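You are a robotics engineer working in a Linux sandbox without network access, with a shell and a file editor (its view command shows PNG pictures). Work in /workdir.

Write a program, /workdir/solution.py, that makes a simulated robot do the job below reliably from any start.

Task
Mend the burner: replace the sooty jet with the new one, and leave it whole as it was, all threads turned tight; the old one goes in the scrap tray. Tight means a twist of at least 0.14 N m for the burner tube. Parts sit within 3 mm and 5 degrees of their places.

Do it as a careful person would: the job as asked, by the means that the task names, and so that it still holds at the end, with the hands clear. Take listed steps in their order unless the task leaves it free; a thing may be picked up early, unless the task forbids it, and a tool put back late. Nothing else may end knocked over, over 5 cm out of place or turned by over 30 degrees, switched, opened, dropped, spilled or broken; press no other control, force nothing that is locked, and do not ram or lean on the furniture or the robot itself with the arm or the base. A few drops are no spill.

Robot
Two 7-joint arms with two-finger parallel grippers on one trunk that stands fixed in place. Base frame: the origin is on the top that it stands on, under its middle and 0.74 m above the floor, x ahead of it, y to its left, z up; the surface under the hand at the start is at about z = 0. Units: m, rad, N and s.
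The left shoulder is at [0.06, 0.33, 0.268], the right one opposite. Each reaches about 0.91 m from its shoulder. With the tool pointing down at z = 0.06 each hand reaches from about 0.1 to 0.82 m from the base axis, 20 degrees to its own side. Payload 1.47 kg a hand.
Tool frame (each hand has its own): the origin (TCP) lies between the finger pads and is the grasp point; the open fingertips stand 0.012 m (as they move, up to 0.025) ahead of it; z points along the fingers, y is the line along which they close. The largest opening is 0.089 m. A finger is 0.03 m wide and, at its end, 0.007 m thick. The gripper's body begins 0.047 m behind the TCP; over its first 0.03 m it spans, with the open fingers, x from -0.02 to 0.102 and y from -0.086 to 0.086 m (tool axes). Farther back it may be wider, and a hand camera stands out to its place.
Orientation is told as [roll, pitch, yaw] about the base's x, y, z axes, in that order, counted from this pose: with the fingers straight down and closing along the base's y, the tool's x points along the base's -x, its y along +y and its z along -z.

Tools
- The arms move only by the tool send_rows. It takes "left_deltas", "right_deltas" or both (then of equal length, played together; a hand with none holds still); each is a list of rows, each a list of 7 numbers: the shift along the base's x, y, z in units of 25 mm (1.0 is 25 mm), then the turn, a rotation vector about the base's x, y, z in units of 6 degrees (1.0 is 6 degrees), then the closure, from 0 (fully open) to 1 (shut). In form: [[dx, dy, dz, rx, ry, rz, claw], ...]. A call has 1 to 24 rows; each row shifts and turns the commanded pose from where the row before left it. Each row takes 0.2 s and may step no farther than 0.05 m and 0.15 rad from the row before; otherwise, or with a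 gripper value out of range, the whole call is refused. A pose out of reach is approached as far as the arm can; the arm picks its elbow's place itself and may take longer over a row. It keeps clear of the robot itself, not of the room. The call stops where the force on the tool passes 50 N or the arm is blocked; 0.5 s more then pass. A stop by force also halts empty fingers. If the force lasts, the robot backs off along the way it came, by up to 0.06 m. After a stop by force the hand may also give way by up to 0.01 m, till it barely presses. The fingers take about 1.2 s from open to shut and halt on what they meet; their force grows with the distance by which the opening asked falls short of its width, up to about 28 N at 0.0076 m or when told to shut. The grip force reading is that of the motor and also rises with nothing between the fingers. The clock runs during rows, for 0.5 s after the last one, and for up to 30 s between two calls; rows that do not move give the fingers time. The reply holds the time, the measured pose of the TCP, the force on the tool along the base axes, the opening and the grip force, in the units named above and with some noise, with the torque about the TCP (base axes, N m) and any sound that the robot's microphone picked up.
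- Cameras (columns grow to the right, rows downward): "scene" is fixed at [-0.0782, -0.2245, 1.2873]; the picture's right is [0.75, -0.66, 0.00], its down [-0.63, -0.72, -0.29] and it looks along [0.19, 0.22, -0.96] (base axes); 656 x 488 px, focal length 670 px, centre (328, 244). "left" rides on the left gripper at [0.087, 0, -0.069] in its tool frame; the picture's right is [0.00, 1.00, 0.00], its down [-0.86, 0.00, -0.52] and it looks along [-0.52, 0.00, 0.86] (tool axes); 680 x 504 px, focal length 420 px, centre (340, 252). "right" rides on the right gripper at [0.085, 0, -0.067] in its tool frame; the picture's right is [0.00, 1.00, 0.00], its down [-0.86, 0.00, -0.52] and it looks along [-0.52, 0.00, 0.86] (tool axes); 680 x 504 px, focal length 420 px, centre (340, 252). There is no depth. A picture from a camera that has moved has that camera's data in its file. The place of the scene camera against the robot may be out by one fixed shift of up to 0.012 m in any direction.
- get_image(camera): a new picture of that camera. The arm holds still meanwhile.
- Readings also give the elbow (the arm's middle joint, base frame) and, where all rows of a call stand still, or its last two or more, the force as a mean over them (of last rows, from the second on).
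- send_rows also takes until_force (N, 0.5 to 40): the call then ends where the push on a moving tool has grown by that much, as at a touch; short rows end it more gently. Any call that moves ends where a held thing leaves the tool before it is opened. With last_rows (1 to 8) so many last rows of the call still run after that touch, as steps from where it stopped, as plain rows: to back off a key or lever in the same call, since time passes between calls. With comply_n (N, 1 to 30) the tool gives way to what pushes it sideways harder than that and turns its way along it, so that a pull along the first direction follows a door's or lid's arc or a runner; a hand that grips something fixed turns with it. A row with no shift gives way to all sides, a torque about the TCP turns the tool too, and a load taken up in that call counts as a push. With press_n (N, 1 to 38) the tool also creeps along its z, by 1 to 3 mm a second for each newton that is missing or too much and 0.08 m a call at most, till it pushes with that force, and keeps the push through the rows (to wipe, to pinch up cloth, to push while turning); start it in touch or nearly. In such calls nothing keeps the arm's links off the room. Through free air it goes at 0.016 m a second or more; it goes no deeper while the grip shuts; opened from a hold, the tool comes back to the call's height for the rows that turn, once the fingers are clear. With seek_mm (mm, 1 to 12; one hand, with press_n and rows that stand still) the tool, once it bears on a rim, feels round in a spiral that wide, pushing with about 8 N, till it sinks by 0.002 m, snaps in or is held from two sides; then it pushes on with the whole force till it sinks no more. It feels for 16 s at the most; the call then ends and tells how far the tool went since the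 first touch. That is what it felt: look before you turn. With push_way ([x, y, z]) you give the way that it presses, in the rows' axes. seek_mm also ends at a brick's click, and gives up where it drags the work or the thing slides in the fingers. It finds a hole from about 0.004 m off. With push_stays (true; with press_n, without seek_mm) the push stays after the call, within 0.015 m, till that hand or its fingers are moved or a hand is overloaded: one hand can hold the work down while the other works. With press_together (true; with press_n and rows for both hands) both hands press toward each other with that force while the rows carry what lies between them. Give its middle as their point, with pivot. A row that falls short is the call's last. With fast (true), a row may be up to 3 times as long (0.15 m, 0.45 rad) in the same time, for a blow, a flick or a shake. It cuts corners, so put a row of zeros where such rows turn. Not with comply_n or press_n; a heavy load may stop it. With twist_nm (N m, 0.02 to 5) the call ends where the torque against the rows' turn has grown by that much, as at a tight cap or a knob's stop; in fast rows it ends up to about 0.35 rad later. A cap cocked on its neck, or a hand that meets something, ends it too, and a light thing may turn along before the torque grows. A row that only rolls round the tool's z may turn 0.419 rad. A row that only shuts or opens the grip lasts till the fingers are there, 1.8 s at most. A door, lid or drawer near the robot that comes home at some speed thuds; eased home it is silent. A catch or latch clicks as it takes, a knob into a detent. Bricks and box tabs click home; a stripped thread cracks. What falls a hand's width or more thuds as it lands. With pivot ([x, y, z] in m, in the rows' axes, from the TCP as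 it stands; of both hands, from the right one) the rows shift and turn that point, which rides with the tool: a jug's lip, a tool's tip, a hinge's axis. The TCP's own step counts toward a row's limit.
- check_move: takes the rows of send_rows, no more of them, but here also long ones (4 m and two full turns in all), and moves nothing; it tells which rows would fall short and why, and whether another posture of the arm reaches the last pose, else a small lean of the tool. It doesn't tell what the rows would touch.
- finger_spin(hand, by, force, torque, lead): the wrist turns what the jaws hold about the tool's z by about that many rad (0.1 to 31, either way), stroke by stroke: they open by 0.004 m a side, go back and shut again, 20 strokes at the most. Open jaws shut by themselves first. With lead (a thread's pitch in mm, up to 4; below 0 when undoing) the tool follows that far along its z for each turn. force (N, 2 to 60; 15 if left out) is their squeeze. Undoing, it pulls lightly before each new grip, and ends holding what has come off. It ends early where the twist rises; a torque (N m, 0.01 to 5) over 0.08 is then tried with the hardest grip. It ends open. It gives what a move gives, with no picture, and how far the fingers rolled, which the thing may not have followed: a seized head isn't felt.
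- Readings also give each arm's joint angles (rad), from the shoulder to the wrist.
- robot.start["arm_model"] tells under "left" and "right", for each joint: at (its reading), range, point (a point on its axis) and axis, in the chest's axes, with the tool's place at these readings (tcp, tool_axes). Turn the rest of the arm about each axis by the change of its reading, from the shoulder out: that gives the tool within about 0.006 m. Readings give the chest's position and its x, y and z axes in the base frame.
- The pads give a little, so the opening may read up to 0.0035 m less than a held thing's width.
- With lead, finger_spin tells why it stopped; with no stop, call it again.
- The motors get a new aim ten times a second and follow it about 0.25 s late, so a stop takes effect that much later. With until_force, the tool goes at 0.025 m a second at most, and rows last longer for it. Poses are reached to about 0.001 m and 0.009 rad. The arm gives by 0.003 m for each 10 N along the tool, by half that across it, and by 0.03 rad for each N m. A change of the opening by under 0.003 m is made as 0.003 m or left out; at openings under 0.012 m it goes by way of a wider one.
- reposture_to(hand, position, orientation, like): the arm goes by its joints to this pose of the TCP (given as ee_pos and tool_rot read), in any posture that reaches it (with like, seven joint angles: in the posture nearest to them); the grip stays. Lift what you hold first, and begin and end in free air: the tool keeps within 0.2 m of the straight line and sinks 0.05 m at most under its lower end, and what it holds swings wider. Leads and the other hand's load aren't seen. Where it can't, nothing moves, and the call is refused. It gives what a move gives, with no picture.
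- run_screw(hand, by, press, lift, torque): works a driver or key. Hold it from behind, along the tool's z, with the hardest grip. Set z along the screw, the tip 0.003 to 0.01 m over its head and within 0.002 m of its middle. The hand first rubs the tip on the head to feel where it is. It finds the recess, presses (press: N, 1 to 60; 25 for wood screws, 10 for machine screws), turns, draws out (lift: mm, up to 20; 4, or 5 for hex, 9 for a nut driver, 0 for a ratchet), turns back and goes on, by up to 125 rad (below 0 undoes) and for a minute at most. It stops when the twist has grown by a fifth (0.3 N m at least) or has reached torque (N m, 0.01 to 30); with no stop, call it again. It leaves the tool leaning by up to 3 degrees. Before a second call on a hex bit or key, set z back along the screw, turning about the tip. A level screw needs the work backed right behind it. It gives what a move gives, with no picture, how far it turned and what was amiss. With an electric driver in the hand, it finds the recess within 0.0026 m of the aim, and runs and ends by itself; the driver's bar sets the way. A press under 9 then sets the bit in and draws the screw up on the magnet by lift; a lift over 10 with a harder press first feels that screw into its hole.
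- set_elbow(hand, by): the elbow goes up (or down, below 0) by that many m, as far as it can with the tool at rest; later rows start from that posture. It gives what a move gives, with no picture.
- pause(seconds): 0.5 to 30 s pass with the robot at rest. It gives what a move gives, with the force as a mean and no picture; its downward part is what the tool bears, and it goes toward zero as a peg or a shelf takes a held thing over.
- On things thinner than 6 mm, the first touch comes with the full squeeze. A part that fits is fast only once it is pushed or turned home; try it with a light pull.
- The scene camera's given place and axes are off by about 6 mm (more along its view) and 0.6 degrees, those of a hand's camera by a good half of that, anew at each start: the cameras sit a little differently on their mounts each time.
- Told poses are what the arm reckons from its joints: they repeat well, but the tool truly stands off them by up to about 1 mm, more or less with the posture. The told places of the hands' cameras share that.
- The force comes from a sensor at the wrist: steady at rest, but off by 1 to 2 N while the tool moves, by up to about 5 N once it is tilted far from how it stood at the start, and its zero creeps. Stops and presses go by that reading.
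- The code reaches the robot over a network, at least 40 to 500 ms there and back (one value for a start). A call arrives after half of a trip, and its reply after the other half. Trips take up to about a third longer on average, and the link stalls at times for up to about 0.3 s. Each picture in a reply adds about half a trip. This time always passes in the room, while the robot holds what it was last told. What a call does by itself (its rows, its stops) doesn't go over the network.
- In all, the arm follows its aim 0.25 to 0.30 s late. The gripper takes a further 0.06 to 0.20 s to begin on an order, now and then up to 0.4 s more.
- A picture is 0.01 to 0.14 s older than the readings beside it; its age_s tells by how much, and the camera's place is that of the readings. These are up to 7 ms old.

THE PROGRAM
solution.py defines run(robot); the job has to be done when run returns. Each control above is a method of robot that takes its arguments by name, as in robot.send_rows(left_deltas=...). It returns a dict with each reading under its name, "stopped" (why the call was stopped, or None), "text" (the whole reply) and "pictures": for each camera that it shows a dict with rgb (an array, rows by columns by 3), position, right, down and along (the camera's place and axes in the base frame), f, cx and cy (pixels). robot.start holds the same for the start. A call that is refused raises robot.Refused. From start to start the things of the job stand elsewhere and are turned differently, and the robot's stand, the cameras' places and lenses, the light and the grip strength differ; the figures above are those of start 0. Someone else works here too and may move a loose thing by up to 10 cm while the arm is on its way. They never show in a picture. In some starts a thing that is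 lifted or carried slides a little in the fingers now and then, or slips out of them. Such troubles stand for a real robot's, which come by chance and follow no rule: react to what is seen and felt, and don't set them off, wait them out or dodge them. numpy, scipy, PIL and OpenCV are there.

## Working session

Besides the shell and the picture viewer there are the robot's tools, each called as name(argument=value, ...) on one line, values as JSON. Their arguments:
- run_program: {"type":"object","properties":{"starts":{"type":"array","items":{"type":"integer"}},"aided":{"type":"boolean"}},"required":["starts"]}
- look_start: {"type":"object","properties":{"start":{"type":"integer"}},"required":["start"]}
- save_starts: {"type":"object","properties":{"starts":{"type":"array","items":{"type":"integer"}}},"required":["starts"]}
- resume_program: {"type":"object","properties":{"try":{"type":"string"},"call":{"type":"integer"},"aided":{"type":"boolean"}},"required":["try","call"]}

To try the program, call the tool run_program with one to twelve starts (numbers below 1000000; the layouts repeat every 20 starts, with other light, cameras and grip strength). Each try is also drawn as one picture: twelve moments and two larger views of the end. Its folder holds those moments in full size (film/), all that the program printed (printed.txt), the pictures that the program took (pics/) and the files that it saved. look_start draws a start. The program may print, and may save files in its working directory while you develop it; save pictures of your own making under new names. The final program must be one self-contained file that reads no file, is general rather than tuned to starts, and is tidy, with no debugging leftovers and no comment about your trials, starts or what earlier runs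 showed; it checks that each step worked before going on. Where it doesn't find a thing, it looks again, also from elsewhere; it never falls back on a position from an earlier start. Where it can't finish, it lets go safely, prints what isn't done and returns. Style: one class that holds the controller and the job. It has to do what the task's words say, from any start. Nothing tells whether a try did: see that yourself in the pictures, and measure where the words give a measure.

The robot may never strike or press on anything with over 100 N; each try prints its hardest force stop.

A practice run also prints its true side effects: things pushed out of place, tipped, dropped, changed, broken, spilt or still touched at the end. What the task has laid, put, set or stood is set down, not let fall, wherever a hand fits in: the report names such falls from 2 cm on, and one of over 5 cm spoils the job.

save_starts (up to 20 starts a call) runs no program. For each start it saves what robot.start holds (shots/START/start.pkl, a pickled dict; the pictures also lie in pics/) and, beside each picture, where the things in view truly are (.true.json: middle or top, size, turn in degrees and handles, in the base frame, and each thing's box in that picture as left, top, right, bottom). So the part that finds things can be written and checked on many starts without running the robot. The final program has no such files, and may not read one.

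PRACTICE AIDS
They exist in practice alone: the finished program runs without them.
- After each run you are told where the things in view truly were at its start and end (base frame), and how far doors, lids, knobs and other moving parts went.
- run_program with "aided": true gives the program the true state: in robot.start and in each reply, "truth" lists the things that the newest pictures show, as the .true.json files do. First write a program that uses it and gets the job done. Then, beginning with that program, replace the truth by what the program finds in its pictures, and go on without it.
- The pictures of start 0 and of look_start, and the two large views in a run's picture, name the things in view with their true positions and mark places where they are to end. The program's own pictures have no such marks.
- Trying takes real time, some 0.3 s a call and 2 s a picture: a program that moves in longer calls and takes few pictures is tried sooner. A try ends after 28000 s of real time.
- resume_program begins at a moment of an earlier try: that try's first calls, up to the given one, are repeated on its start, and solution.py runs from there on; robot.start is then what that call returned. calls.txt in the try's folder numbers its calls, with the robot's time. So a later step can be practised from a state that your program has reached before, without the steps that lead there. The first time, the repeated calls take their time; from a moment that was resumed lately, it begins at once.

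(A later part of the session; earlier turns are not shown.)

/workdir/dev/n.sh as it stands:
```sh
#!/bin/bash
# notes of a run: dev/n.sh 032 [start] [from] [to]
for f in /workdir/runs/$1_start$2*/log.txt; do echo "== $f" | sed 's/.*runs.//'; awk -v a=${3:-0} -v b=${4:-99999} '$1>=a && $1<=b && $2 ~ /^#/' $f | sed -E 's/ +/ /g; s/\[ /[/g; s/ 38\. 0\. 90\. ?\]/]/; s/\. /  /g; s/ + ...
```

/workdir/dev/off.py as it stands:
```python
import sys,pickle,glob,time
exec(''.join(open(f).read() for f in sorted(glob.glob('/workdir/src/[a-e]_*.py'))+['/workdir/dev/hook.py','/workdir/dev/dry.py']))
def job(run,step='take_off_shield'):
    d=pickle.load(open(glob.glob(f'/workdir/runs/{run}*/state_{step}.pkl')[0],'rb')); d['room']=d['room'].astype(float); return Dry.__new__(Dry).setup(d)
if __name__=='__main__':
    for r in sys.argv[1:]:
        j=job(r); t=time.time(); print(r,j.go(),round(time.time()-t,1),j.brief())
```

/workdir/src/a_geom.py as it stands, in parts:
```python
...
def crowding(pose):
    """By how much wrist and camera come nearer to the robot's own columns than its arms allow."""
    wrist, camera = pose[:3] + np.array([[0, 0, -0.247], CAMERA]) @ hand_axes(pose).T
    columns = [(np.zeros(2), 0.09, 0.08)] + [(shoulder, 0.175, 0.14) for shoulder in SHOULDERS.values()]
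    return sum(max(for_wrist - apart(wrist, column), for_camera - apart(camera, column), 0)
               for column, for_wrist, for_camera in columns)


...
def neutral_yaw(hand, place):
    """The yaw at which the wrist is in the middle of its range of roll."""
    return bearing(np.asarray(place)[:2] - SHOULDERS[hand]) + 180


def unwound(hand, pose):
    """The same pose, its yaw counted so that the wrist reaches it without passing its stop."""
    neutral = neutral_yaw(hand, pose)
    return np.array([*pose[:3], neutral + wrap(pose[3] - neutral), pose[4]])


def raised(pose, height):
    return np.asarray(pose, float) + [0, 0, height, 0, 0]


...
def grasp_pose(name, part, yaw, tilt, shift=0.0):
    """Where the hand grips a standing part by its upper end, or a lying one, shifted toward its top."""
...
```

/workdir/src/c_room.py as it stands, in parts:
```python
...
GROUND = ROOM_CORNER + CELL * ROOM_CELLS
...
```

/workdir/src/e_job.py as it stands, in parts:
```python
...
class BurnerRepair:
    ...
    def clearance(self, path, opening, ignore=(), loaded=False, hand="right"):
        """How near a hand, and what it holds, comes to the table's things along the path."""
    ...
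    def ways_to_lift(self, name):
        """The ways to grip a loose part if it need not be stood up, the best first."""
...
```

View /workdir/runs/072_start231/film.png

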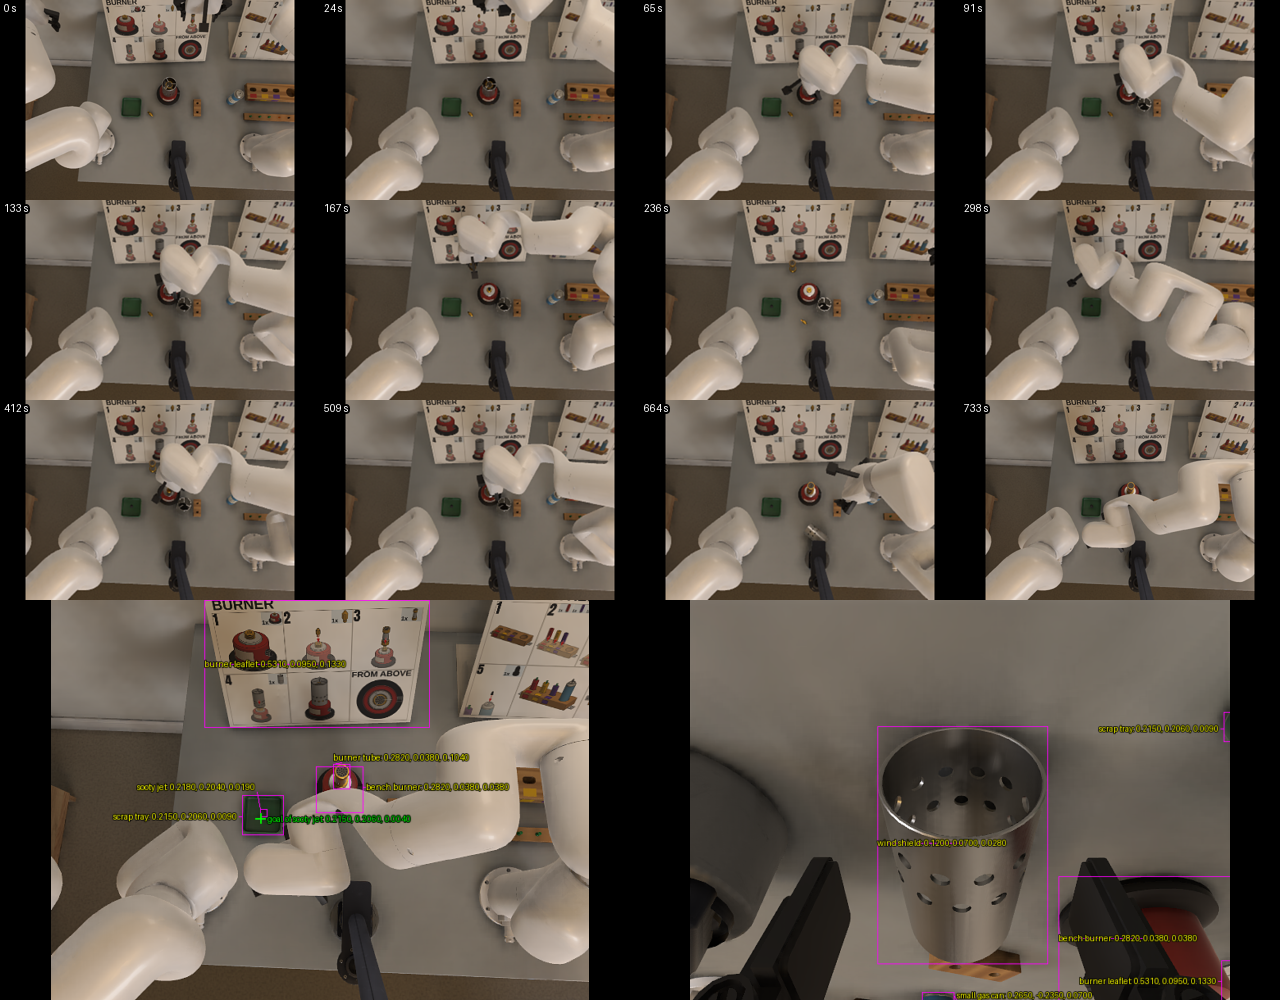

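```bash
cd /workdir && cat src/b_vis.py src/d_find.py
```

```text
# ---------------------------------------------------------------------------------------------
# Pictures

def make_view(picture, mount, tool):
    """A camera picture, the place and axes of the tool that carried the camera, and the picture's edges."""
    view = {"told place": np.array(picture["position"], float),
            "told axes": np.array([picture["right"], picture["down"], picture["along"]], float),
            "f": picture["f"], "centre": np.array([picture["cx"], picture["cy"]], float), "tool": tool}
    correct_view(view, mount)
    return with_edges(view, picture["rgb"])


def with_edges(view, rgb):
    rgb = cv2.GaussianBlur(np.asarray(rgb, np.float32), (0, 0), 1.0)
    light = cv2.blur(rgb.mean(2), (41, 41))[..., None] + 15
    slope = [cv2.Sobel(rgb, cv2.CV_32F, dx, 1 - dx, scale=1 / 8) / light for dx in (1, 0)]
    return {**view, "rgb": rgb, "slope": slope, "open": np.ones(rgb.shape[:2], np.uint8)}


def blocked(view, pieces):
    """The view without the pixels that these convex pieces cover."""
    mask = view["open"].copy()
    for piece in pieces:
        if ((piece - view["place"]) @ view["axes"][2]).min() > 0.01:
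            cv2.fillConvexPoly(mask, cv2.convexHull(project(view, piece).astype(np.int32)), 0)
    return {**view, "open": mask}


def correct_view(view, mount):
    """Apply the camera's mounting error: a shift (mm) and a turn (mrad) in its own axes."""
    view["place"] = view["told place"] + mount[:3] @ view["told axes"] / 1000
    view["axes"] = Rotation.from_rotvec(mount[3:] / 1000).as_matrix().T @ view["told axes"]


def project(view, points):
    local = (points - view["place"]) @ view["axes"].T
    return view["centre"] + view["f"] * local[..., :2] / np.maximum(local[..., 2:], 0.01)


def lookup(image, pixels):
    """Values of an image at a 2-d array of pixels; zero outside it."""
    return cv2.remap(image, pixels.astype(np.float32), None, cv2.INTER_LINEAR)


def outline(view, pieces, spacing=4.0):
    """Stations along the visible outlines of the pieces, and their normals in the picture.

    A station is given by two of the pieces' corners and the share of the first; see station_points.
    """
    firsts = np.cumsum([0] + [len(piece) for piece in pieces])
    stations, normals, nearer = [], [], []
    for index in np.argsort([np.linalg.norm(piece.mean(0) - view["place"]) for piece in pieces]):
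        pixels = project(view, pieces[index])
        hull = cv2.convexHull(pixels.astype(np.float32), returnPoints=False)[:, 0]
        following = np.roll(hull, -1)
        sides = pixels[following] - pixels[hull]
        lengths = np.linalg.norm(sides, axis=1) + 1e-9
        outward = sides[:, ::-1] * [1, -1] / lengths[:, None]
        ends = np.cumsum(lengths)
        run = np.linspace(0, ends[-1], int(np.clip(ends[-1] / spacing, 16, 150)), endpoint=False)
        side = np.searchsorted(ends, run, side="right")
        share = (ends[side] - run) / lengths[side]
        at = pixels[following[side]] - share[:, None] * sides[side]
        seen = lookup(view["open"], at[None])[0] > 0
        for other_normals, other_offsets in nearer:
            seen &= (at @ other_normals.T - other_offsets).max(1) > 1.0
        nearer.append((outward, (outward * pixels[hull]).sum(1)))
        stations.append(np.column_stack([hull[side] + firsts[index], following[side] + firsts[index], share])[seen])
        normals.append(outward[side][seen])
    return np.vstack(stations), np.vstack(normals)


def station_points(stations, pieces):
    corners, share = np.vstack(pieces), stations[:, 2:]
    return corners[stations[:, 0].astype(int)] * share + corners[stations[:, 1].astype(int)] * (1 - share)


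def edge_strength(view, pixels, normals):
    """How strongly the picture changes across, rather than along, the outline (points x trials)."""
    gx, gy = (lookup(slope, pixels) for slope in view["slope"])
    nx, ny = normals[:, None, :1], normals[:, None, 1:]
    across, along = gx * nx + gy * ny, gy * nx - gx * ny
    return np.sqrt((across ** 2).mean(2)) - 0.8 * np.sqrt((along ** 2).mean(2))


def nearest_edges(view, points, normals, reach):
    """For each outline point the offset (px) to the likeliest edge along its normal, and a weight."""
    steps = np.arange(-reach - 1, reach + 1.5, 1.0)
    pixels = project(view, points)[:, None] + steps[:, None] * normals[:, None]
    strength = edge_strength(view, pixels, normals)
    before, here, after = strength[:, :-2], strength[:, 1:-1], strength[:, 2:]
    merit = np.where((here >= before) & (here > after), np.clip((here - 0.008) / 0.03, 0, 1), 0)
    rows = np.arange(len(points))
    best = (merit * np.abs(here) ** 0.25 * np.exp(-(steps[1:-1] / reach) ** 2)).argmax(1)
    bend = (before - 2 * here + after)[rows, best]
    fine = np.clip(0.5 * (before - after)[rows, best] / np.minimum(bend, -1e-6), -0.5, 0.5)
    return steps[1:-1][best] + fine, merit[rows, best]


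def fit(views, model, start, scales, reaches=(6, 4, 3, 2)):
    """Adjust the values that model(values) turns into pieces until their outlines lie on edges.

    scales: how far each value may plausibly be off. Returns the values and the share of the
    outline that found an edge.
    """
    start, scales = np.array(start, float), np.array(scales, float)
    spread = np.diag(scales)[scales > 0]
    steps, quality = np.zeros(len(spread)), 0.0
    for reach in reaches:
        pieces = model(start + steps @ spread)
        targets, matched = [], []
        for view in views:
            stations, normals = outline(view, pieces)
            if len(stations) >= 8:
                points = station_points(stations, pieces)
                offsets, weights = nearest_edges(view, points, normals, reach)
                goals = (project(view, points) * normals).sum(1) + offsets
                targets.append((view, stations, normals, goals, weights))
                matched.append(weights * np.exp(-(offsets / 1.5) ** 2))
        if not targets:
            return start, 0.0
        quality = np.concatenate(matched).sum() / (sum(map(len, matched)) + 8)

        def misfit(trial):
            moved = model(start + trial @ spread)
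            gaps = np.concatenate([weights * ((project(view, station_points(stations, moved)) * normals).sum(1) - goals)
                                   for view, stations, normals, goals, weights in targets])
            return np.concatenate([gaps / np.sqrt(np.hypot(1, 3 * gaps / reach)), trial])

        steps = least_squares(misfit, steps, max_nfev=5).x
    return start + steps @ spread, quality


def level_shifts(span, step):
    line = np.arange(-span, span + step / 2, step)
    return np.array([[x, y, 0] for x in line for y in line])


def best_shift(views, pieces, shifts):
    """The shift at which the outline of the pieces meets most edges, and their share."""
    total, count = np.zeros(len(shifts)), 10.0
    for view in views:
        stations, normals = outline(view, pieces, spacing=6.0)
        if len(stations):
            points = station_points(stations, pieces)
            strength = edge_strength(view, project(view, points[:, None] + shifts), normals)
            total += np.clip(strength / 0.03, 0, 1).sum(0)
            count += len(points)
    return shifts[total.argmax()], total.max() / count


# ---------------------------------------------------------------------------------------------
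# Recognising the parts

# Shield and tube have air holes near the foot: the radius of that band and where it begins and ends (mm).
AIR_HOLES = {"shield": (27.4, -42, -16), "tube": (12.2, -19, -5)}
FINGERTIPS_IN_CAMERA = np.array([0.0, 0.02, 0.107])


def burner_pieces(place, top):
    """The pieces of the burner that the outermost part on it leaves to be seen."""
    return placed("burner", standing("burner", place))[:{"shield": 2, "tube": 3}.get(top, 4)]


def whole_burner(place):
    return burner_pieces(place, "shield") + placed("shield", seated("shield", place))


def match_burner(views, guess, top, span):
    """The burner's pose within the span round the guess, and how well it fits."""
    if top:
        cover = [np.vstack([piece, piece + 0.006 * UP]) for piece in placed(top, seated(top, guess))]
        views = [blocked(view, cover) for view in views]
    shift, _ = best_shift(views, burner_pieces(guess, top), level_shifts(span, max(0.001, span / 16)))
    return fit(views, lambda values: burner_pieces(values, top), guess + [*shift, 0, 0], [0.003, 0.003, 0, 0, 0])


def mount_from_fingertips(views):
    """The camera's mounting error as far as the wide open fingertips tell it."""
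    median = np.median([view["rgb"] for view in views], axis=0).mean(2, keepdims=True).repeat(3, 2)
    view = with_edges(views[0], np.clip(median, 0.4 * np.median(median), 0.8 * np.median(median)))
    place, axes = view["tool"]
    tips = [box(-0.0147, 0.0147, side * 0.0446, side * 0.0523, -0.0046, 0.0104) @ axes.T + place for side in (1, -1)]
    correct_view(view, np.zeros(6))
    shifts = box(-0.012, 0.012, -0.012, 0.012, -0.018, 0.018, spacing=0.0012) @ view["axes"]
    shift = -1000 * view["axes"] @ best_shift([view], tips, shifts)[0]

    def model(mount):
        correct_view(view, mount)
        return tips

    return fit([view], model, [*shift, 0, 0, 0], [2, 2, 2, 0, 0, 6], (8, 6, 4, 3, 2))[0]


def calibrate(views, place, mount):
    """Fit the whole burner's place, and the camera's turn about the fingertips, to views from all round."""
    views = [dict(view) for view in views if len(outline(view, whole_burner(place))[0]) > 60]

    def turned_mount(values):
        turn = np.array([*values[2:], 0])
        return mount + [*np.cross(FINGERTIPS_IN_CAMERA, turn), *turn]

    def model(values):
        for view in views:
            correct_view(view, turned_mount(values))
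        return whole_burner(values)

    shift, _ = best_shift(views, model([*place[:2], 0, 0]), level_shifts(0.024, 0.0015))
    values, quality = fit(views, model, [*(place[:2] + shift[:2]), 0, 0], [0.003, 0.003, 5, 5], (8, 6, 4, 3, 2, 2))
    return standing("burner", values), turned_mount(values), quality


def rest_poses(name, place, floor=0.0):
    """The ways in which a part may have come to rest at a place."""
    if name == "burner":
        return [standing(name, place)]
    if name == "tray":
        return [standing(name, place, heading) for heading in range(0, 90, 10)]
    height = floor + (0.006 if "jet" in name else RADIUS[name])
    return [np.array([place[0], place[1], height, heading, 0.0]) for heading in range(0, 360, 15)] + [
        raised(standing(name, place), floor)]


def settled(name, pose):
    """The pose that a part takes when it is let go of on the table."""
    if lies(pose):
        return rest_poses(name, pose)[0] + [0, 0, 0, bearing(part_axes(pose)[:, 2]), 0]
    return standing(name, pose, pose[3])


def askew_poses(name, burner):
    """The ways in which a part may have come to rest on the burner without being in its seat."""
    seat = seated(name, burner)
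    if name == "shield":
        return [raised(seat, 0.005)] + [seat + [*(0.00045 * lean * toward(side) + 0.004 * UP), side, -lean]
                                        for side in range(0, 360, 30) for lean in (6, 12)]
    if name == "tube":
        return []
    return [np.array([*(seat[:2] + 0.018 * toward(side)[:2]), 0.069, side + turn, 0.0])
            for side in range(0, 360, 20) for turn in (60, 90, 120, -60, -90, -120)]


def match(views, name, guesses, span):
    """The best fitting pose within the span round the guesses, and how well it fits."""
    shifts, rough = level_shifts(span, max(0.001, span / 16)), []
    for guess in guesses:
        shift, share = best_shift(views, placed(name, guess), shifts)
        rough.append((share, guess + [*shift, 0, 0]))
    fits = []
    for _, pose in sorted(rough, key=lambda entry: -entry[0])[:4]:
        turns = name == "tray" or lies(pose)
        fits.append(fit(views, lambda values: placed(name, values), pose, [0.003, 0.003, 0, 8 * turns, 0], (4, 3, 2, 2)))
    return max(fits, key=lambda entry: entry[1], default=(None, 0.0))


def brightness(view, points):
    """Relative brightness of the picture at a 2-d array of points, and where they are in view."""
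    pixels = project(view, points)
    return np.log(lookup(view["rgb"], pixels).mean(2) + 10), lookup(view["open"], pixels) > 0


def vane_bearing(views, shield):
    """The direction of one of the three vanes in the top of a standing shield."""
    angles = np.arange(0, 360, 1.5)
    top = shield[:3] + UP * HALF_LENGTH["shield"]
    spokes = np.array([[top + radius * toward(angle) for radius in np.linspace(0.012, 0.024, 7)] for angle in angles])
    across = np.array([0.0022 * toward(angle + 90) for angle in angles])[:, None]
    ridge = np.zeros(len(angles))
    for view in views:
        (left, _), (middle, seen), (right, _) = (brightness(view, spokes + side * across) for side in (-1, 0, 1))
        ridge += (np.clip(middle - np.maximum(left, right), -0.1, 0.4) * seen).mean(1)
    return angles[ndimage.gaussian_filter1d(ridge.reshape(3, -1).sum(0), 1, mode="wrap").argmax()]


def flipped(pose):
    return pose + [0, 0, 0, 180, 0] if lies(pose) else pose * [1, 1, 1, 1, -1]


def colour_contrast(views, grey, name, pose):
    """How much more of a part's colour the pictures show inside its outline than close round it."""
    coloured, area = np.zeros(2), np.ones(2)
    for view in views:
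        shape, mask = np.zeros_like(view["open"]), colour_mask(view, grey, name)
        for piece in placed(name, pose):
            cv2.fillConvexPoly(shape, cv2.convexHull(np.round(project(view, piece) * 16).astype(np.int32)), 1, shift=4)
        zones = np.array([shape, cv2.dilate(shape, np.ones((21, 21))) - cv2.dilate(shape, np.ones((7, 7)))]) * view["open"]
        coloured, area = coloured + (zones * mask).sum((1, 2)), area + zones.sum((1, 2))
    inside, around = coloured / area
    return inside - around


def match_at_rest(views, grey, name, place, floor, span):
    """The pose in which a part rests near a place, and how well it fits; a jet must have its colour, too."""
    pose, quality = match(views, name, rest_poses(name, place, floor), span)
    return pose, quality * (colour_contrast(views, grey, name, pose) / 0.6 if "jet" in name else 1)


def hole_evidence(views, name, pose):
    """How much the pictures show of air holes where a shield or tube in this pose has them."""
    radius, low, high = AIR_HOLES[name]
    axes = part_axes(pose)
    band = turned(*[(radius, z) for z in np.linspace(low, high, 12)], sides=90).reshape(12, 90, 3)
    points, outward = band @ axes.T + pose[:3], band * [1, 1, 0] @ axes.T * 1000 / radius
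    total = 0.0
    for view in views:
        sight = view["place"] - points
        facing = (sight * outward).sum(2) > 0.3 * np.linalg.norm(sight, axis=2)
        light, seen = brightness(view, points)
        total += (np.abs(light - np.median(light, axis=0)) * facing * seen.all(0)).sum()
    return total


def foot_down(views, name, pose):
    """The pose, turned end for end if the pictures show the foot of the part at its other end."""
    ends, evidence = zip(*(match(views, name, [end], 0.003) for end in (pose, flipped(pose))))
    if name in AIR_HOLES:
        evidence = [hole_evidence(views, name, end) for end in ends]
    return ends[int(evidence[1] > (evidence[0] if lies(pose) else 2 * evidence[0] + 1))]
```

```bash
cd /workdir && cat src/c_room.py; dev/n.sh 072 225 | sed -n '8,26p' | cut -c1-220; dev/n.sh 072 220 | grep -A12 "drops tube" | cut -c1-220
```

```text
# ---------------------------------------------------------------------------------------------
# The table and what stands on it

CELL = 0.005
ROOM_CORNER = np.array([-0.10, -0.45, 0.0])
ROOM_CELLS = np.stack(np.meshgrid(np.arange(170), np.arange(200), [0], indexing="ij"), -1)[:, :, 0]
GROUND = ROOM_CORNER + CELL * ROOM_CELLS
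BY_THE_TRUNK = (GROUND[..., 0] < 0.075) & (np.abs(GROUND[..., 1]) < 0.085)
BY_THE_RIGHT_ARM = np.linalg.norm(GROUND[..., :2] - SHOULDERS["right"], axis=2) < 0.13
LEVELS = 60

# Hue, its spread, and least saturation of the parts that have a colour; the old jet is merely dark.
COLOURS = {"burner": (3, 14, 0.35), "tray": (127, 25, 0.2), "new jet": (42, 10, 0.3), "tube": (42, 10, 0.3)}


def table_colour(views):
    return np.median(np.vstack([view["rgb"][::8, ::8][view["open"][::8, ::8] > 0] for view in views]), axis=0)


def colour_mask(view, grey, name):
    hsv = cv2.cvtColor((view["rgb"] / grey).astype(np.float32), cv2.COLOR_RGB2HSV)
    if name == "old jet":
        return (hsv[..., 2] < 0.45) * ((hsv[..., 1] < 0.2) | (np.abs(wrap(hsv[..., 0] - 20)) < 50)) * view["open"]
    hue, spread, least = COLOURS[name]
    return (np.clip(2 - 2 * np.abs(wrap(hsv[..., 0] - hue)) / spread, 0, 1)
            * np.clip((hsv[..., 1] - least) / 0.15, 0, 1) * (hsv[..., 2] > 0.25) * view["open"])


def smooth_regions(view, grey):
    """The smooth regions of a picture that have the table's colour, each with its own number."""
    rough = np.sqrt(sum(cv2.GaussianBlur(slope, (0, 0), 1.0).mean(2) ** 2 for slope in view["slope"]))
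    hsv = cv2.cvtColor((view["rgb"] / grey).astype(np.float32), cv2.COLOR_RGB2HSV)
    smooth = (rough < 0.013) & (cv2.blur(hsv[..., 1], (5, 5)) < 0.2) & (view["open"] > 0)
    labels, _ = ndimage.label(ndimage.binary_erosion(smooth, iterations=3))
    kept = [label for label in np.flatnonzero(np.bincount(labels.ravel()) > 0.004 * labels.size)
            if 0.6 < np.median(hsv[..., 2][labels == label]) < 1.3]
    return labels * np.isin(labels, kept)


def bare_table(view, regions, known):
    """The pixels that show bare table: the wide regions, and small ones in front of ground known to be bare."""
    in_front = lookup(regions.astype(np.float32), project(view, GROUND))
    table = [label for label in np.unique(regions)[1:] if (regions == label).mean() > 0.08
             or known[in_front == label].sum() > 0.97 * (in_front == label).sum()]
    return ndimage.binary_dilation(np.isin(regions, table), iterations=5).astype(np.uint8)


def carve_heights(views, grey):
    """For each cell of the table the height up to which no picture has shown it to be empty."""
    regions = [smooth_regions(view, grey) for view in views]
    heights = np.full(GROUND.shape[:2], LEVELS * CELL)
    for levels in ([0], CELL * np.arange(LEVELS)[::-1]):
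        tables = [bare_table(view, found, heights == 0) for view, found in zip(views, regions)]
        for level in levels:
            empty = sum(lookup(table, project(view, GROUND + level * UP)) for view, table in zip(views, tables))
            heights[empty > 0] = level
    return heights


def footprints(parts):
    """The cells of the table that the parts cover, with their shadows."""
    cells = np.zeros(GROUND.shape[:2], np.uint8)
    for name, pose in parts.items():
        corners = (np.vstack(placed(name, pose)) - ROOM_CORNER)[:, [1, 0]] / CELL
        cv2.fillConvexPoly(cells, cv2.convexHull(np.round(corners).astype(np.int32)), 1)
    return ndimage.binary_dilation(cells, np.ones((3, 3)), iterations=2)


def erase_parts(heights, parts):
    """Take the parts out of the map, with the thin strips beside them that no picture has shown."""
    covered = footprints(parts)
    heights[covered] = 0
    thin = ~ndimage.binary_opening(heights > 0, np.ones((3, 3)))
    heights[thin & (heights < 0.05) & ndimage.binary_dilation(covered, np.ones((3, 3)), iterations=2)] = 0


def add_robot_stand(heights):
    """Enter the robot's trunk, which hides what is close round it, and the feet of its arms."""
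    x, y = GROUND[..., 0], GROUND[..., 1]
    heights[BY_THE_TRUNK] = 0
    heights[np.hypot(x, y) < 0.05] = 0.045
    heights[(x < 0.035) & (np.abs(y) < 0.026)] = 0.13
    for shoulder in SHOULDERS.values():
        foot = np.hypot(x - shoulder[0], y - shoulder[1]) < 0.075
        heights[foot] = np.maximum(heights[foot], 0.03)


def peaks(score, count, least):
    """Places of the highest local maxima of a map over the table."""
    tops = np.argwhere((score == ndimage.maximum_filter(score, 7)) & (score > least))
    return [GROUND[i, j] for i, j in sorted(tops, key=lambda top: -score[tuple(top)])[:count]]


def blob_map(views, masks, height, radius):
    """How well the pictures agree that a masked blob of this radius is at each place and height."""
    total, seen = 0.0, 0.0
    for view, mask in zip(views, masks):
        pixels = project(view, GROUND + height * UP)
        size = radius * view["f"] / (view["place"][2] - height)
        small = cv2.resize(mask.astype(np.float32), None, fx=0.5, fy=0.5, interpolation=cv2.INTER_AREA)
        blob = cv2.GaussianBlur(small, (0, 0), size / 3) - cv2.GaussianBlur(small, (0, 0), size)
        visible = lookup(view["open"], pixels)
        total, seen = total + np.sqrt(np.maximum(lookup(blob, pixels / 2), 0)) * visible, seen + visible
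    return total / (seen + 0.5)
 39.4 # peaks new jet [365 -155.] 0.58; [240 -320.] 0.22; [-70 190.] 0.16; [-85 50.] 0.12;
 39.4 ## look_at_new_jet call 27
 56.9 # find new jet [365.4 -156.9 6 55.1 0 ] q=0.92 err [-0.6 0.1 0 ] y160 t90
 56.9 ## take_off_shield call 35
 61.9 # confirm burner [334.3 44.9] q=0.91 err [-0.7 -0.1 0 ] y-90 t0
 69.8 #! CHAOS drops shield
 75.8 #! the shield slipped out of the fingers
 101.3 # likely shield [196 84 27 298 0.] 0.33; [223 12 30 105 0.] 0.25;
 117.0 # find shield [197.3 85.6 27 300 0 ] q=0.27 err [-0.7 3.6 -11 ] y-134 t78
 128.1 # find shield [214.2 6.9 30 13.2 0 ] q=0.21 err [16.2 -75.1 -8 ] y-134 t78
 155.6 # likely shield [195 84 27 298 0.] 0.31; [223 13 30 106 0.] 0.24;
 170.1 # find shield [196.6 80.9 27 298.6 0 ] q=0.28 err [-1.4 -1.1 -11 ] y-134 t78
 177.4 # find shield [219.9 21 30 286.1 0 ] q=0.21 err [21.9 -61 -8 ] y-134 t78
 199.3 # likely shield [195 84 27 298 0.] 0.31; [223 12 30 106 0.] 0.25;
 213.8 # find shield [197.2 85.6 27 300.1 0 ] q=0.26 err [-0.8 3.6 -11 ] y-134 t78
 221.4 # find shield [214.8 4.4 30 28.1 0 ] q=0.20 err [16.8 -77.6 -8 ] y-134 t78
 228.5 # seat shield [334.9 44.4 119.6 0 90 ] q=0.13 err [136.9 -37.6 81.6] y-134 t78
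 228.5 # askew shield [345.4 53.3 113 30 78 ] q=0.18 err [147.4 -28.7 75 ] y-134 t78
 228.5 #! the shield was not found
 221.2 #! CHAOS drops tube
 225.0 #! the tube slipped out of the fingers
 246.5 # likely tube [214 -61 16 253 0.] 0.38; [239 205 16 90 0.] 0.31; [216 177 19 0 0.] 0.31;
 259.2 # find tube [212.8 -59.9 15.5 252 0 ] q=0.35 err [-0.2 2.1 -11.5] y164 t74
 269.8 # find tube [242.1 204.5 18.5 269.7 0 ] q=0.28 err [29.1 266.5 -8.5] y164 t74
 277.0 # find tube [216.6 178 18.5 181.4 0 ] q=0.27 err [3.6 240 -8.5] y164 t74
 294.8 # likely tube [213 -60 16 252 0.] 0.41; [241 206 16 270 0.] 0.31; [217 177 19 182 0.] 0.32;
 311.2 # find tube [218.5 -61.4 15.5 78.1 0 ] q=0.30 err [5.5 0.6 -11.5] y164 t74
 318.5 # find tube [216.5 179.3 18.5 -1.3 0 ] q=0.24 err [3.5 241.3 -8.5] y164 t74
 324.3 # find tube [241.7 204.7 18.5 89.1 0 ] q=0.29 err [28.7 266.7 -8.5] y164 t74
 342.1 # likely tube [213 -60 16 251 0.] 0.37; [239 206 16 91 0.] 0.30; [216 177 19 -0 0.] 0.32;
 357.7 # find tube [219.3 -60.9 15.5 77.6 0 ] q=0.29 err [6.3 1.1 -11.5] y164 t74
 366.0 # find tube [220.6 179 18.5 -1.5 0 ] q=0.22 err [7.6 241 -8.5] y164 t74
```

```bash
cd /workdir && awk '/## put_shield_back/{f=1} f' runs/072_start222/log.txt | cut -c1-190 | head -14; cat > /tmp/t1.py <<'EOF'
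import sys; sys.argv=sys.argv[:1]
exec(open('/workdir/dev/off.py').read().split("if __name__")[0])
j=job('072_start222','put_shield_back'); n='shield'; p=j.parts[n]; print(p*[1e3,1e3,1e3,1,1], {k:np.round(v*[1e3,1e3,1e3,1,1]) for k,v in j.parts.items()})
R=[]
for w in j.ways_to_lift(n):
    g=unwound('right',grasp_pose(n,p,*w)); R.append((round(j.clearance([raised(g,u) for u in (0,.02,.05,.1)],0.08,(n,))*1e3),round(j.clearance([raised(g,u) for u in (0,.02,.05,.1)],0.068,(n,))*1e3),np.round(np.array(w)*[1,1,1e3]),round(crowding(g)*1e3),round(g[3]-neutral_yaw('right',g))))
for r in sorted(R,key=lambda r:-r[0])[:10]: print(r)
i0,j0=20,90
for i in range(i0+26,i0-4,-1): print(f'{GROUND[i,0,0]*1e3:4.0f}',''.join(f'{int(j.heights[i,k]*1e3):4d}' if j.heights[i,k] else '   .' for k in range(j0-4,j0+28)))
EOF
python /tmp/t1.py
```

```text
 601.2 ## put_shield_back call 419
 606.2 r n15  p=[ 330.5 -359.8  329.5] r=[ -0.2   0.  180. ] F=[-0.4, 0.2, -0.5] Tz=0.0 op=45.6 q=[ 14 -42 -14 135  -9  87   4] el=519 
 606.2 #! neither hand gets at the shield
 611.2 r n15 {'fast': True} p=[461.  189.3 330.6] r=[  -0.2   19.8 -160.3] F=[-0.1, 0.6, -0.5] Tz=-0.04 op=45.6 q=[ 38  25  24  75 -24  68  46] el=514 
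 613.6 r n1  p=[460.9 189.3 329.3] r=[  -0.2   19.8 -160.3] F=[-0.4, 0.6, -0.2] Tz=-0.03 op=88.8 q=[ 38  25  24  75 -24  68  46] el=514 
 613.6 pic 79
 615.5 r n5 {'fast': True} p=[499.3  30.4 328.4] r=[   0.    18.  -169.7] F=[-0.7, 0.6, -0.3] Tz=-0.03 op=88.8 q=[ 24   5  20  99 -13  61  38] el=555 
 615.5 pic 80
 617.3 r n5 {'fast': True} p=[ 520.  -141.2  330.6] r=[ -0.2  15.  179.5] F=[-0.2, 0.6, -0.3] Tz=-0.03 op=88.8 q=[ 14  -8  10 112  -5  61  27] el=565 
 617.3 pic 81
 619.9 r n8 {'fast': True} p=[219.9 -59.2 329.5] r=[   0.6   20.1 -109.5] F=[-0.4, 0.0, -0.8] Tz=-0.02 op=88.8 q=[ 47 -50   7 146  12  65 -22] el=496 
 619.9 pic 82
 622.0 r n6 {'fast': True} p=[180.2 170.4 329.7] r=[  -0.5   19.7 -110.6] F=[-0.6, 0.2, -0.7] Tz=-0.02 op=88.8 q=[ 45 -10  30 116   4  53   4] el=564 
 622.0 pic 83
[ 61.8  59.6  27.  313.9   0. ] {'burner': array([234.,  93.,  38.,   0.,  90.]), 'tray': array([165., 254.,   9.,  -0.,  90.]), 'shield': array([ 62.,  60.,  27., 314.,   0.]), 'old jet': array([180., 233.,   9., 338.,   0.])}
(-7, -5, array([314.,  45.,  24.]), 0, 47)
(-7, -3, array([314.,  45.,  36.]), 0, 49)
(-7, -7, array([314., -15., -36.]), 0, 41)
(-7, -7, array([494.,  15., -36.]), 0, -139)
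(-12, -12, array([314.,  30.,  24.]), 0, 46)
(-12, -12, array([494., -30.,  24.]), 0, -134)
(-12, -12, array([314., -15., -24.]), 0, 42)
(-12, -12, array([494.,  15., -24.]), 0, -138)
(-12, -7, array([494., -15.,  36.]), 0, -132)
(-12, -7, array([314.,  15.,  36.]), 0, 48)
 130    .   .   .   .   .   .   .   .   .   .   .   .   .   .   .   .   .   .   .   .   .   .   .   .   .   .   .   .   .   .   .   .
 125    .   .   .   .   .   .   .   .   .   .   .   .   .   .   .   .   .   .   .   .   .   .   .   .   .   .   .   .   .   .   .   .
 120    .   .   .   .   .   .   .   .   .   .   .   .   .   .   .   .   .   .   .   .   .   .   .   .   .   .   .   .   .   .   .   .
 115    .   .   .   .   .   .   .   .   .   .   .   .   .   .   .   .   .   .   .   .   .   .   .   .   .   .   .   .   .   .   .   .
 110    .   .   .   .   .   .   .   .   .   .   .   .   .   .   .   .   .   .   .   .   .   .   .   .   .   .   .   .   .   .   .   .
 105    .   .   .   .   .   .   .   .   .   .   .   .   .   .   .   .   .   .   .   .   .   .   .   .   .   .   .   .   .   .   .   .
 100    .   .   .   .   .   .   .   .   .   .   .   .   .   .   .   .   .   .   .   .   .   .   .   .   .   .   .   .   .   .   .   .
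  95    .   .   .   .   .   .   .   .   .   .   .   .   .   .   .   .   .   .   .   .   .   .   .   .   .   .   .   .   .   .   .   .
  90    .   .   .   .   .   .   .   .   .   .   .   .   .   .   .   .   .   .   .   .   .   .   .   .   .   .   .   .   .   .   .   .
  85    .   .   .   .   .   .   .   .   .   .   .   .   .   .   .   .   .   .   .   .   .   .   .   .   .   .   .   .   .   .   .   .
  80    .   .   .   .   .   .   .   .   .   .   .   .   .   .   .   .   .   .   .   .   .   .   .   .   .   .   .   .   .   .   .   .
  75    .   .   .   .   .   .   .   .   .   .   .   .   .   .   .   .   .   .   .   .   .   .   .   .   .   .   .   .   .   .   .   .
  70    .   .   .   .   .   .   .   .   .   .   .   .   .   .   .   .   .   .   .   .   .   .   .   .   .   .   .   .   .   .   .   .
  65    .   .   .   .   .   .   .   .   .   .   .   .   .   .   .   .   .   .   .   .   .   .   .   .   .   .   .   .   .   .   .   .
  60    .   .   .   .   .   .   .   .   .   .   .   .   .   .   .   .   .   .   .   .   .   .   .   .   .   .   .   .   .   .   .   .
  55    .   .   .   .   .   .   .   .   .   .   .   .   .   .   .   .   .   .   .   .   .   .   .   .   .   .   .   .   .   .   .   .
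  50    .   .   .   .  45   .   .   .   .   .   .   .   .   .   .   .   .   .   .   .   .   .   .   .   .   .   .   .   .   .   .   .
  45   45  45  45  45  45  45  45  45  45   .   .   .   .   .   .   .   .   .   .   .   .   .   .   .   .   .   .   .   .   .   .   .
  40   45  45  45  45  45  45  45  45  45  45  45   .   .   .   .   .   .   .   .   .   .   .   .   .   .   .   .   .   .   .   .   .
  35   45  45  45  45  45  45  45  45  45  45  45  45   .   .   .   .   .   .   .   .   .   .   .   .   .   .   .   .   .   .   .   .
  30  130 130 130 130 130 130 130 130 130 130  45  45  45   .   .   .   .   .   .   .   .   .   .   .   .   .   .   .   .   .   .   .
  25  130 130 130 130 130 130 130 130 130 130  45  45  45   .   .   .   .   .   .   .   .   .   .   .   .   .   .   .   .   .   .   .
  20  130 130 130 130 130 130 130 130 130 130  45  45  45  45   .   .   .   .   .   .   .   .   .   .   .   .   .   .   .   .   .   .
  15  130 130 130 130 130 130 130 130 130 130  45  45  45  45   .   .   .   .   .   .   .   .   .   .   .   .   .   .   .   .   .   .
  10  130 130 130 130 130 130 130 130 130 130  45  45  45  45   .   .   .   .   .   .   .   .   .   .   .   .   .   .   .   .   .   .
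   5  130 130 130 130 130 130 130 130 130 130  45  45  45  45   .   .   .   .   .   .   .   .   .   .   .   .   .   .   .   .   .   .
   0  130 130 130 130 130 130 130 130 130 130  45  45  45  45  45   .   .   .   .   .   .   .   .   .   .   .   .   .   .   .   .   .
  -5  130 130 130 130 130 130 130 130 130 130  45  45  45  45   .   .   .   .   .   .   .   .   .   .   .   .   .   .   .   .   .   .
 -10  130 130 130 130 130 130 130 130 130 130  45  45  45  45   .   .   .   .   .   .   .   .   .   .   .   .   .   .   .   .   .   .
 -15  130 130 130 130 130 130 130 130 130 130  45  45  45  45   .   .   .   .   .   .   .   .   .   .   .   .   .   .   .   .   .   .
```

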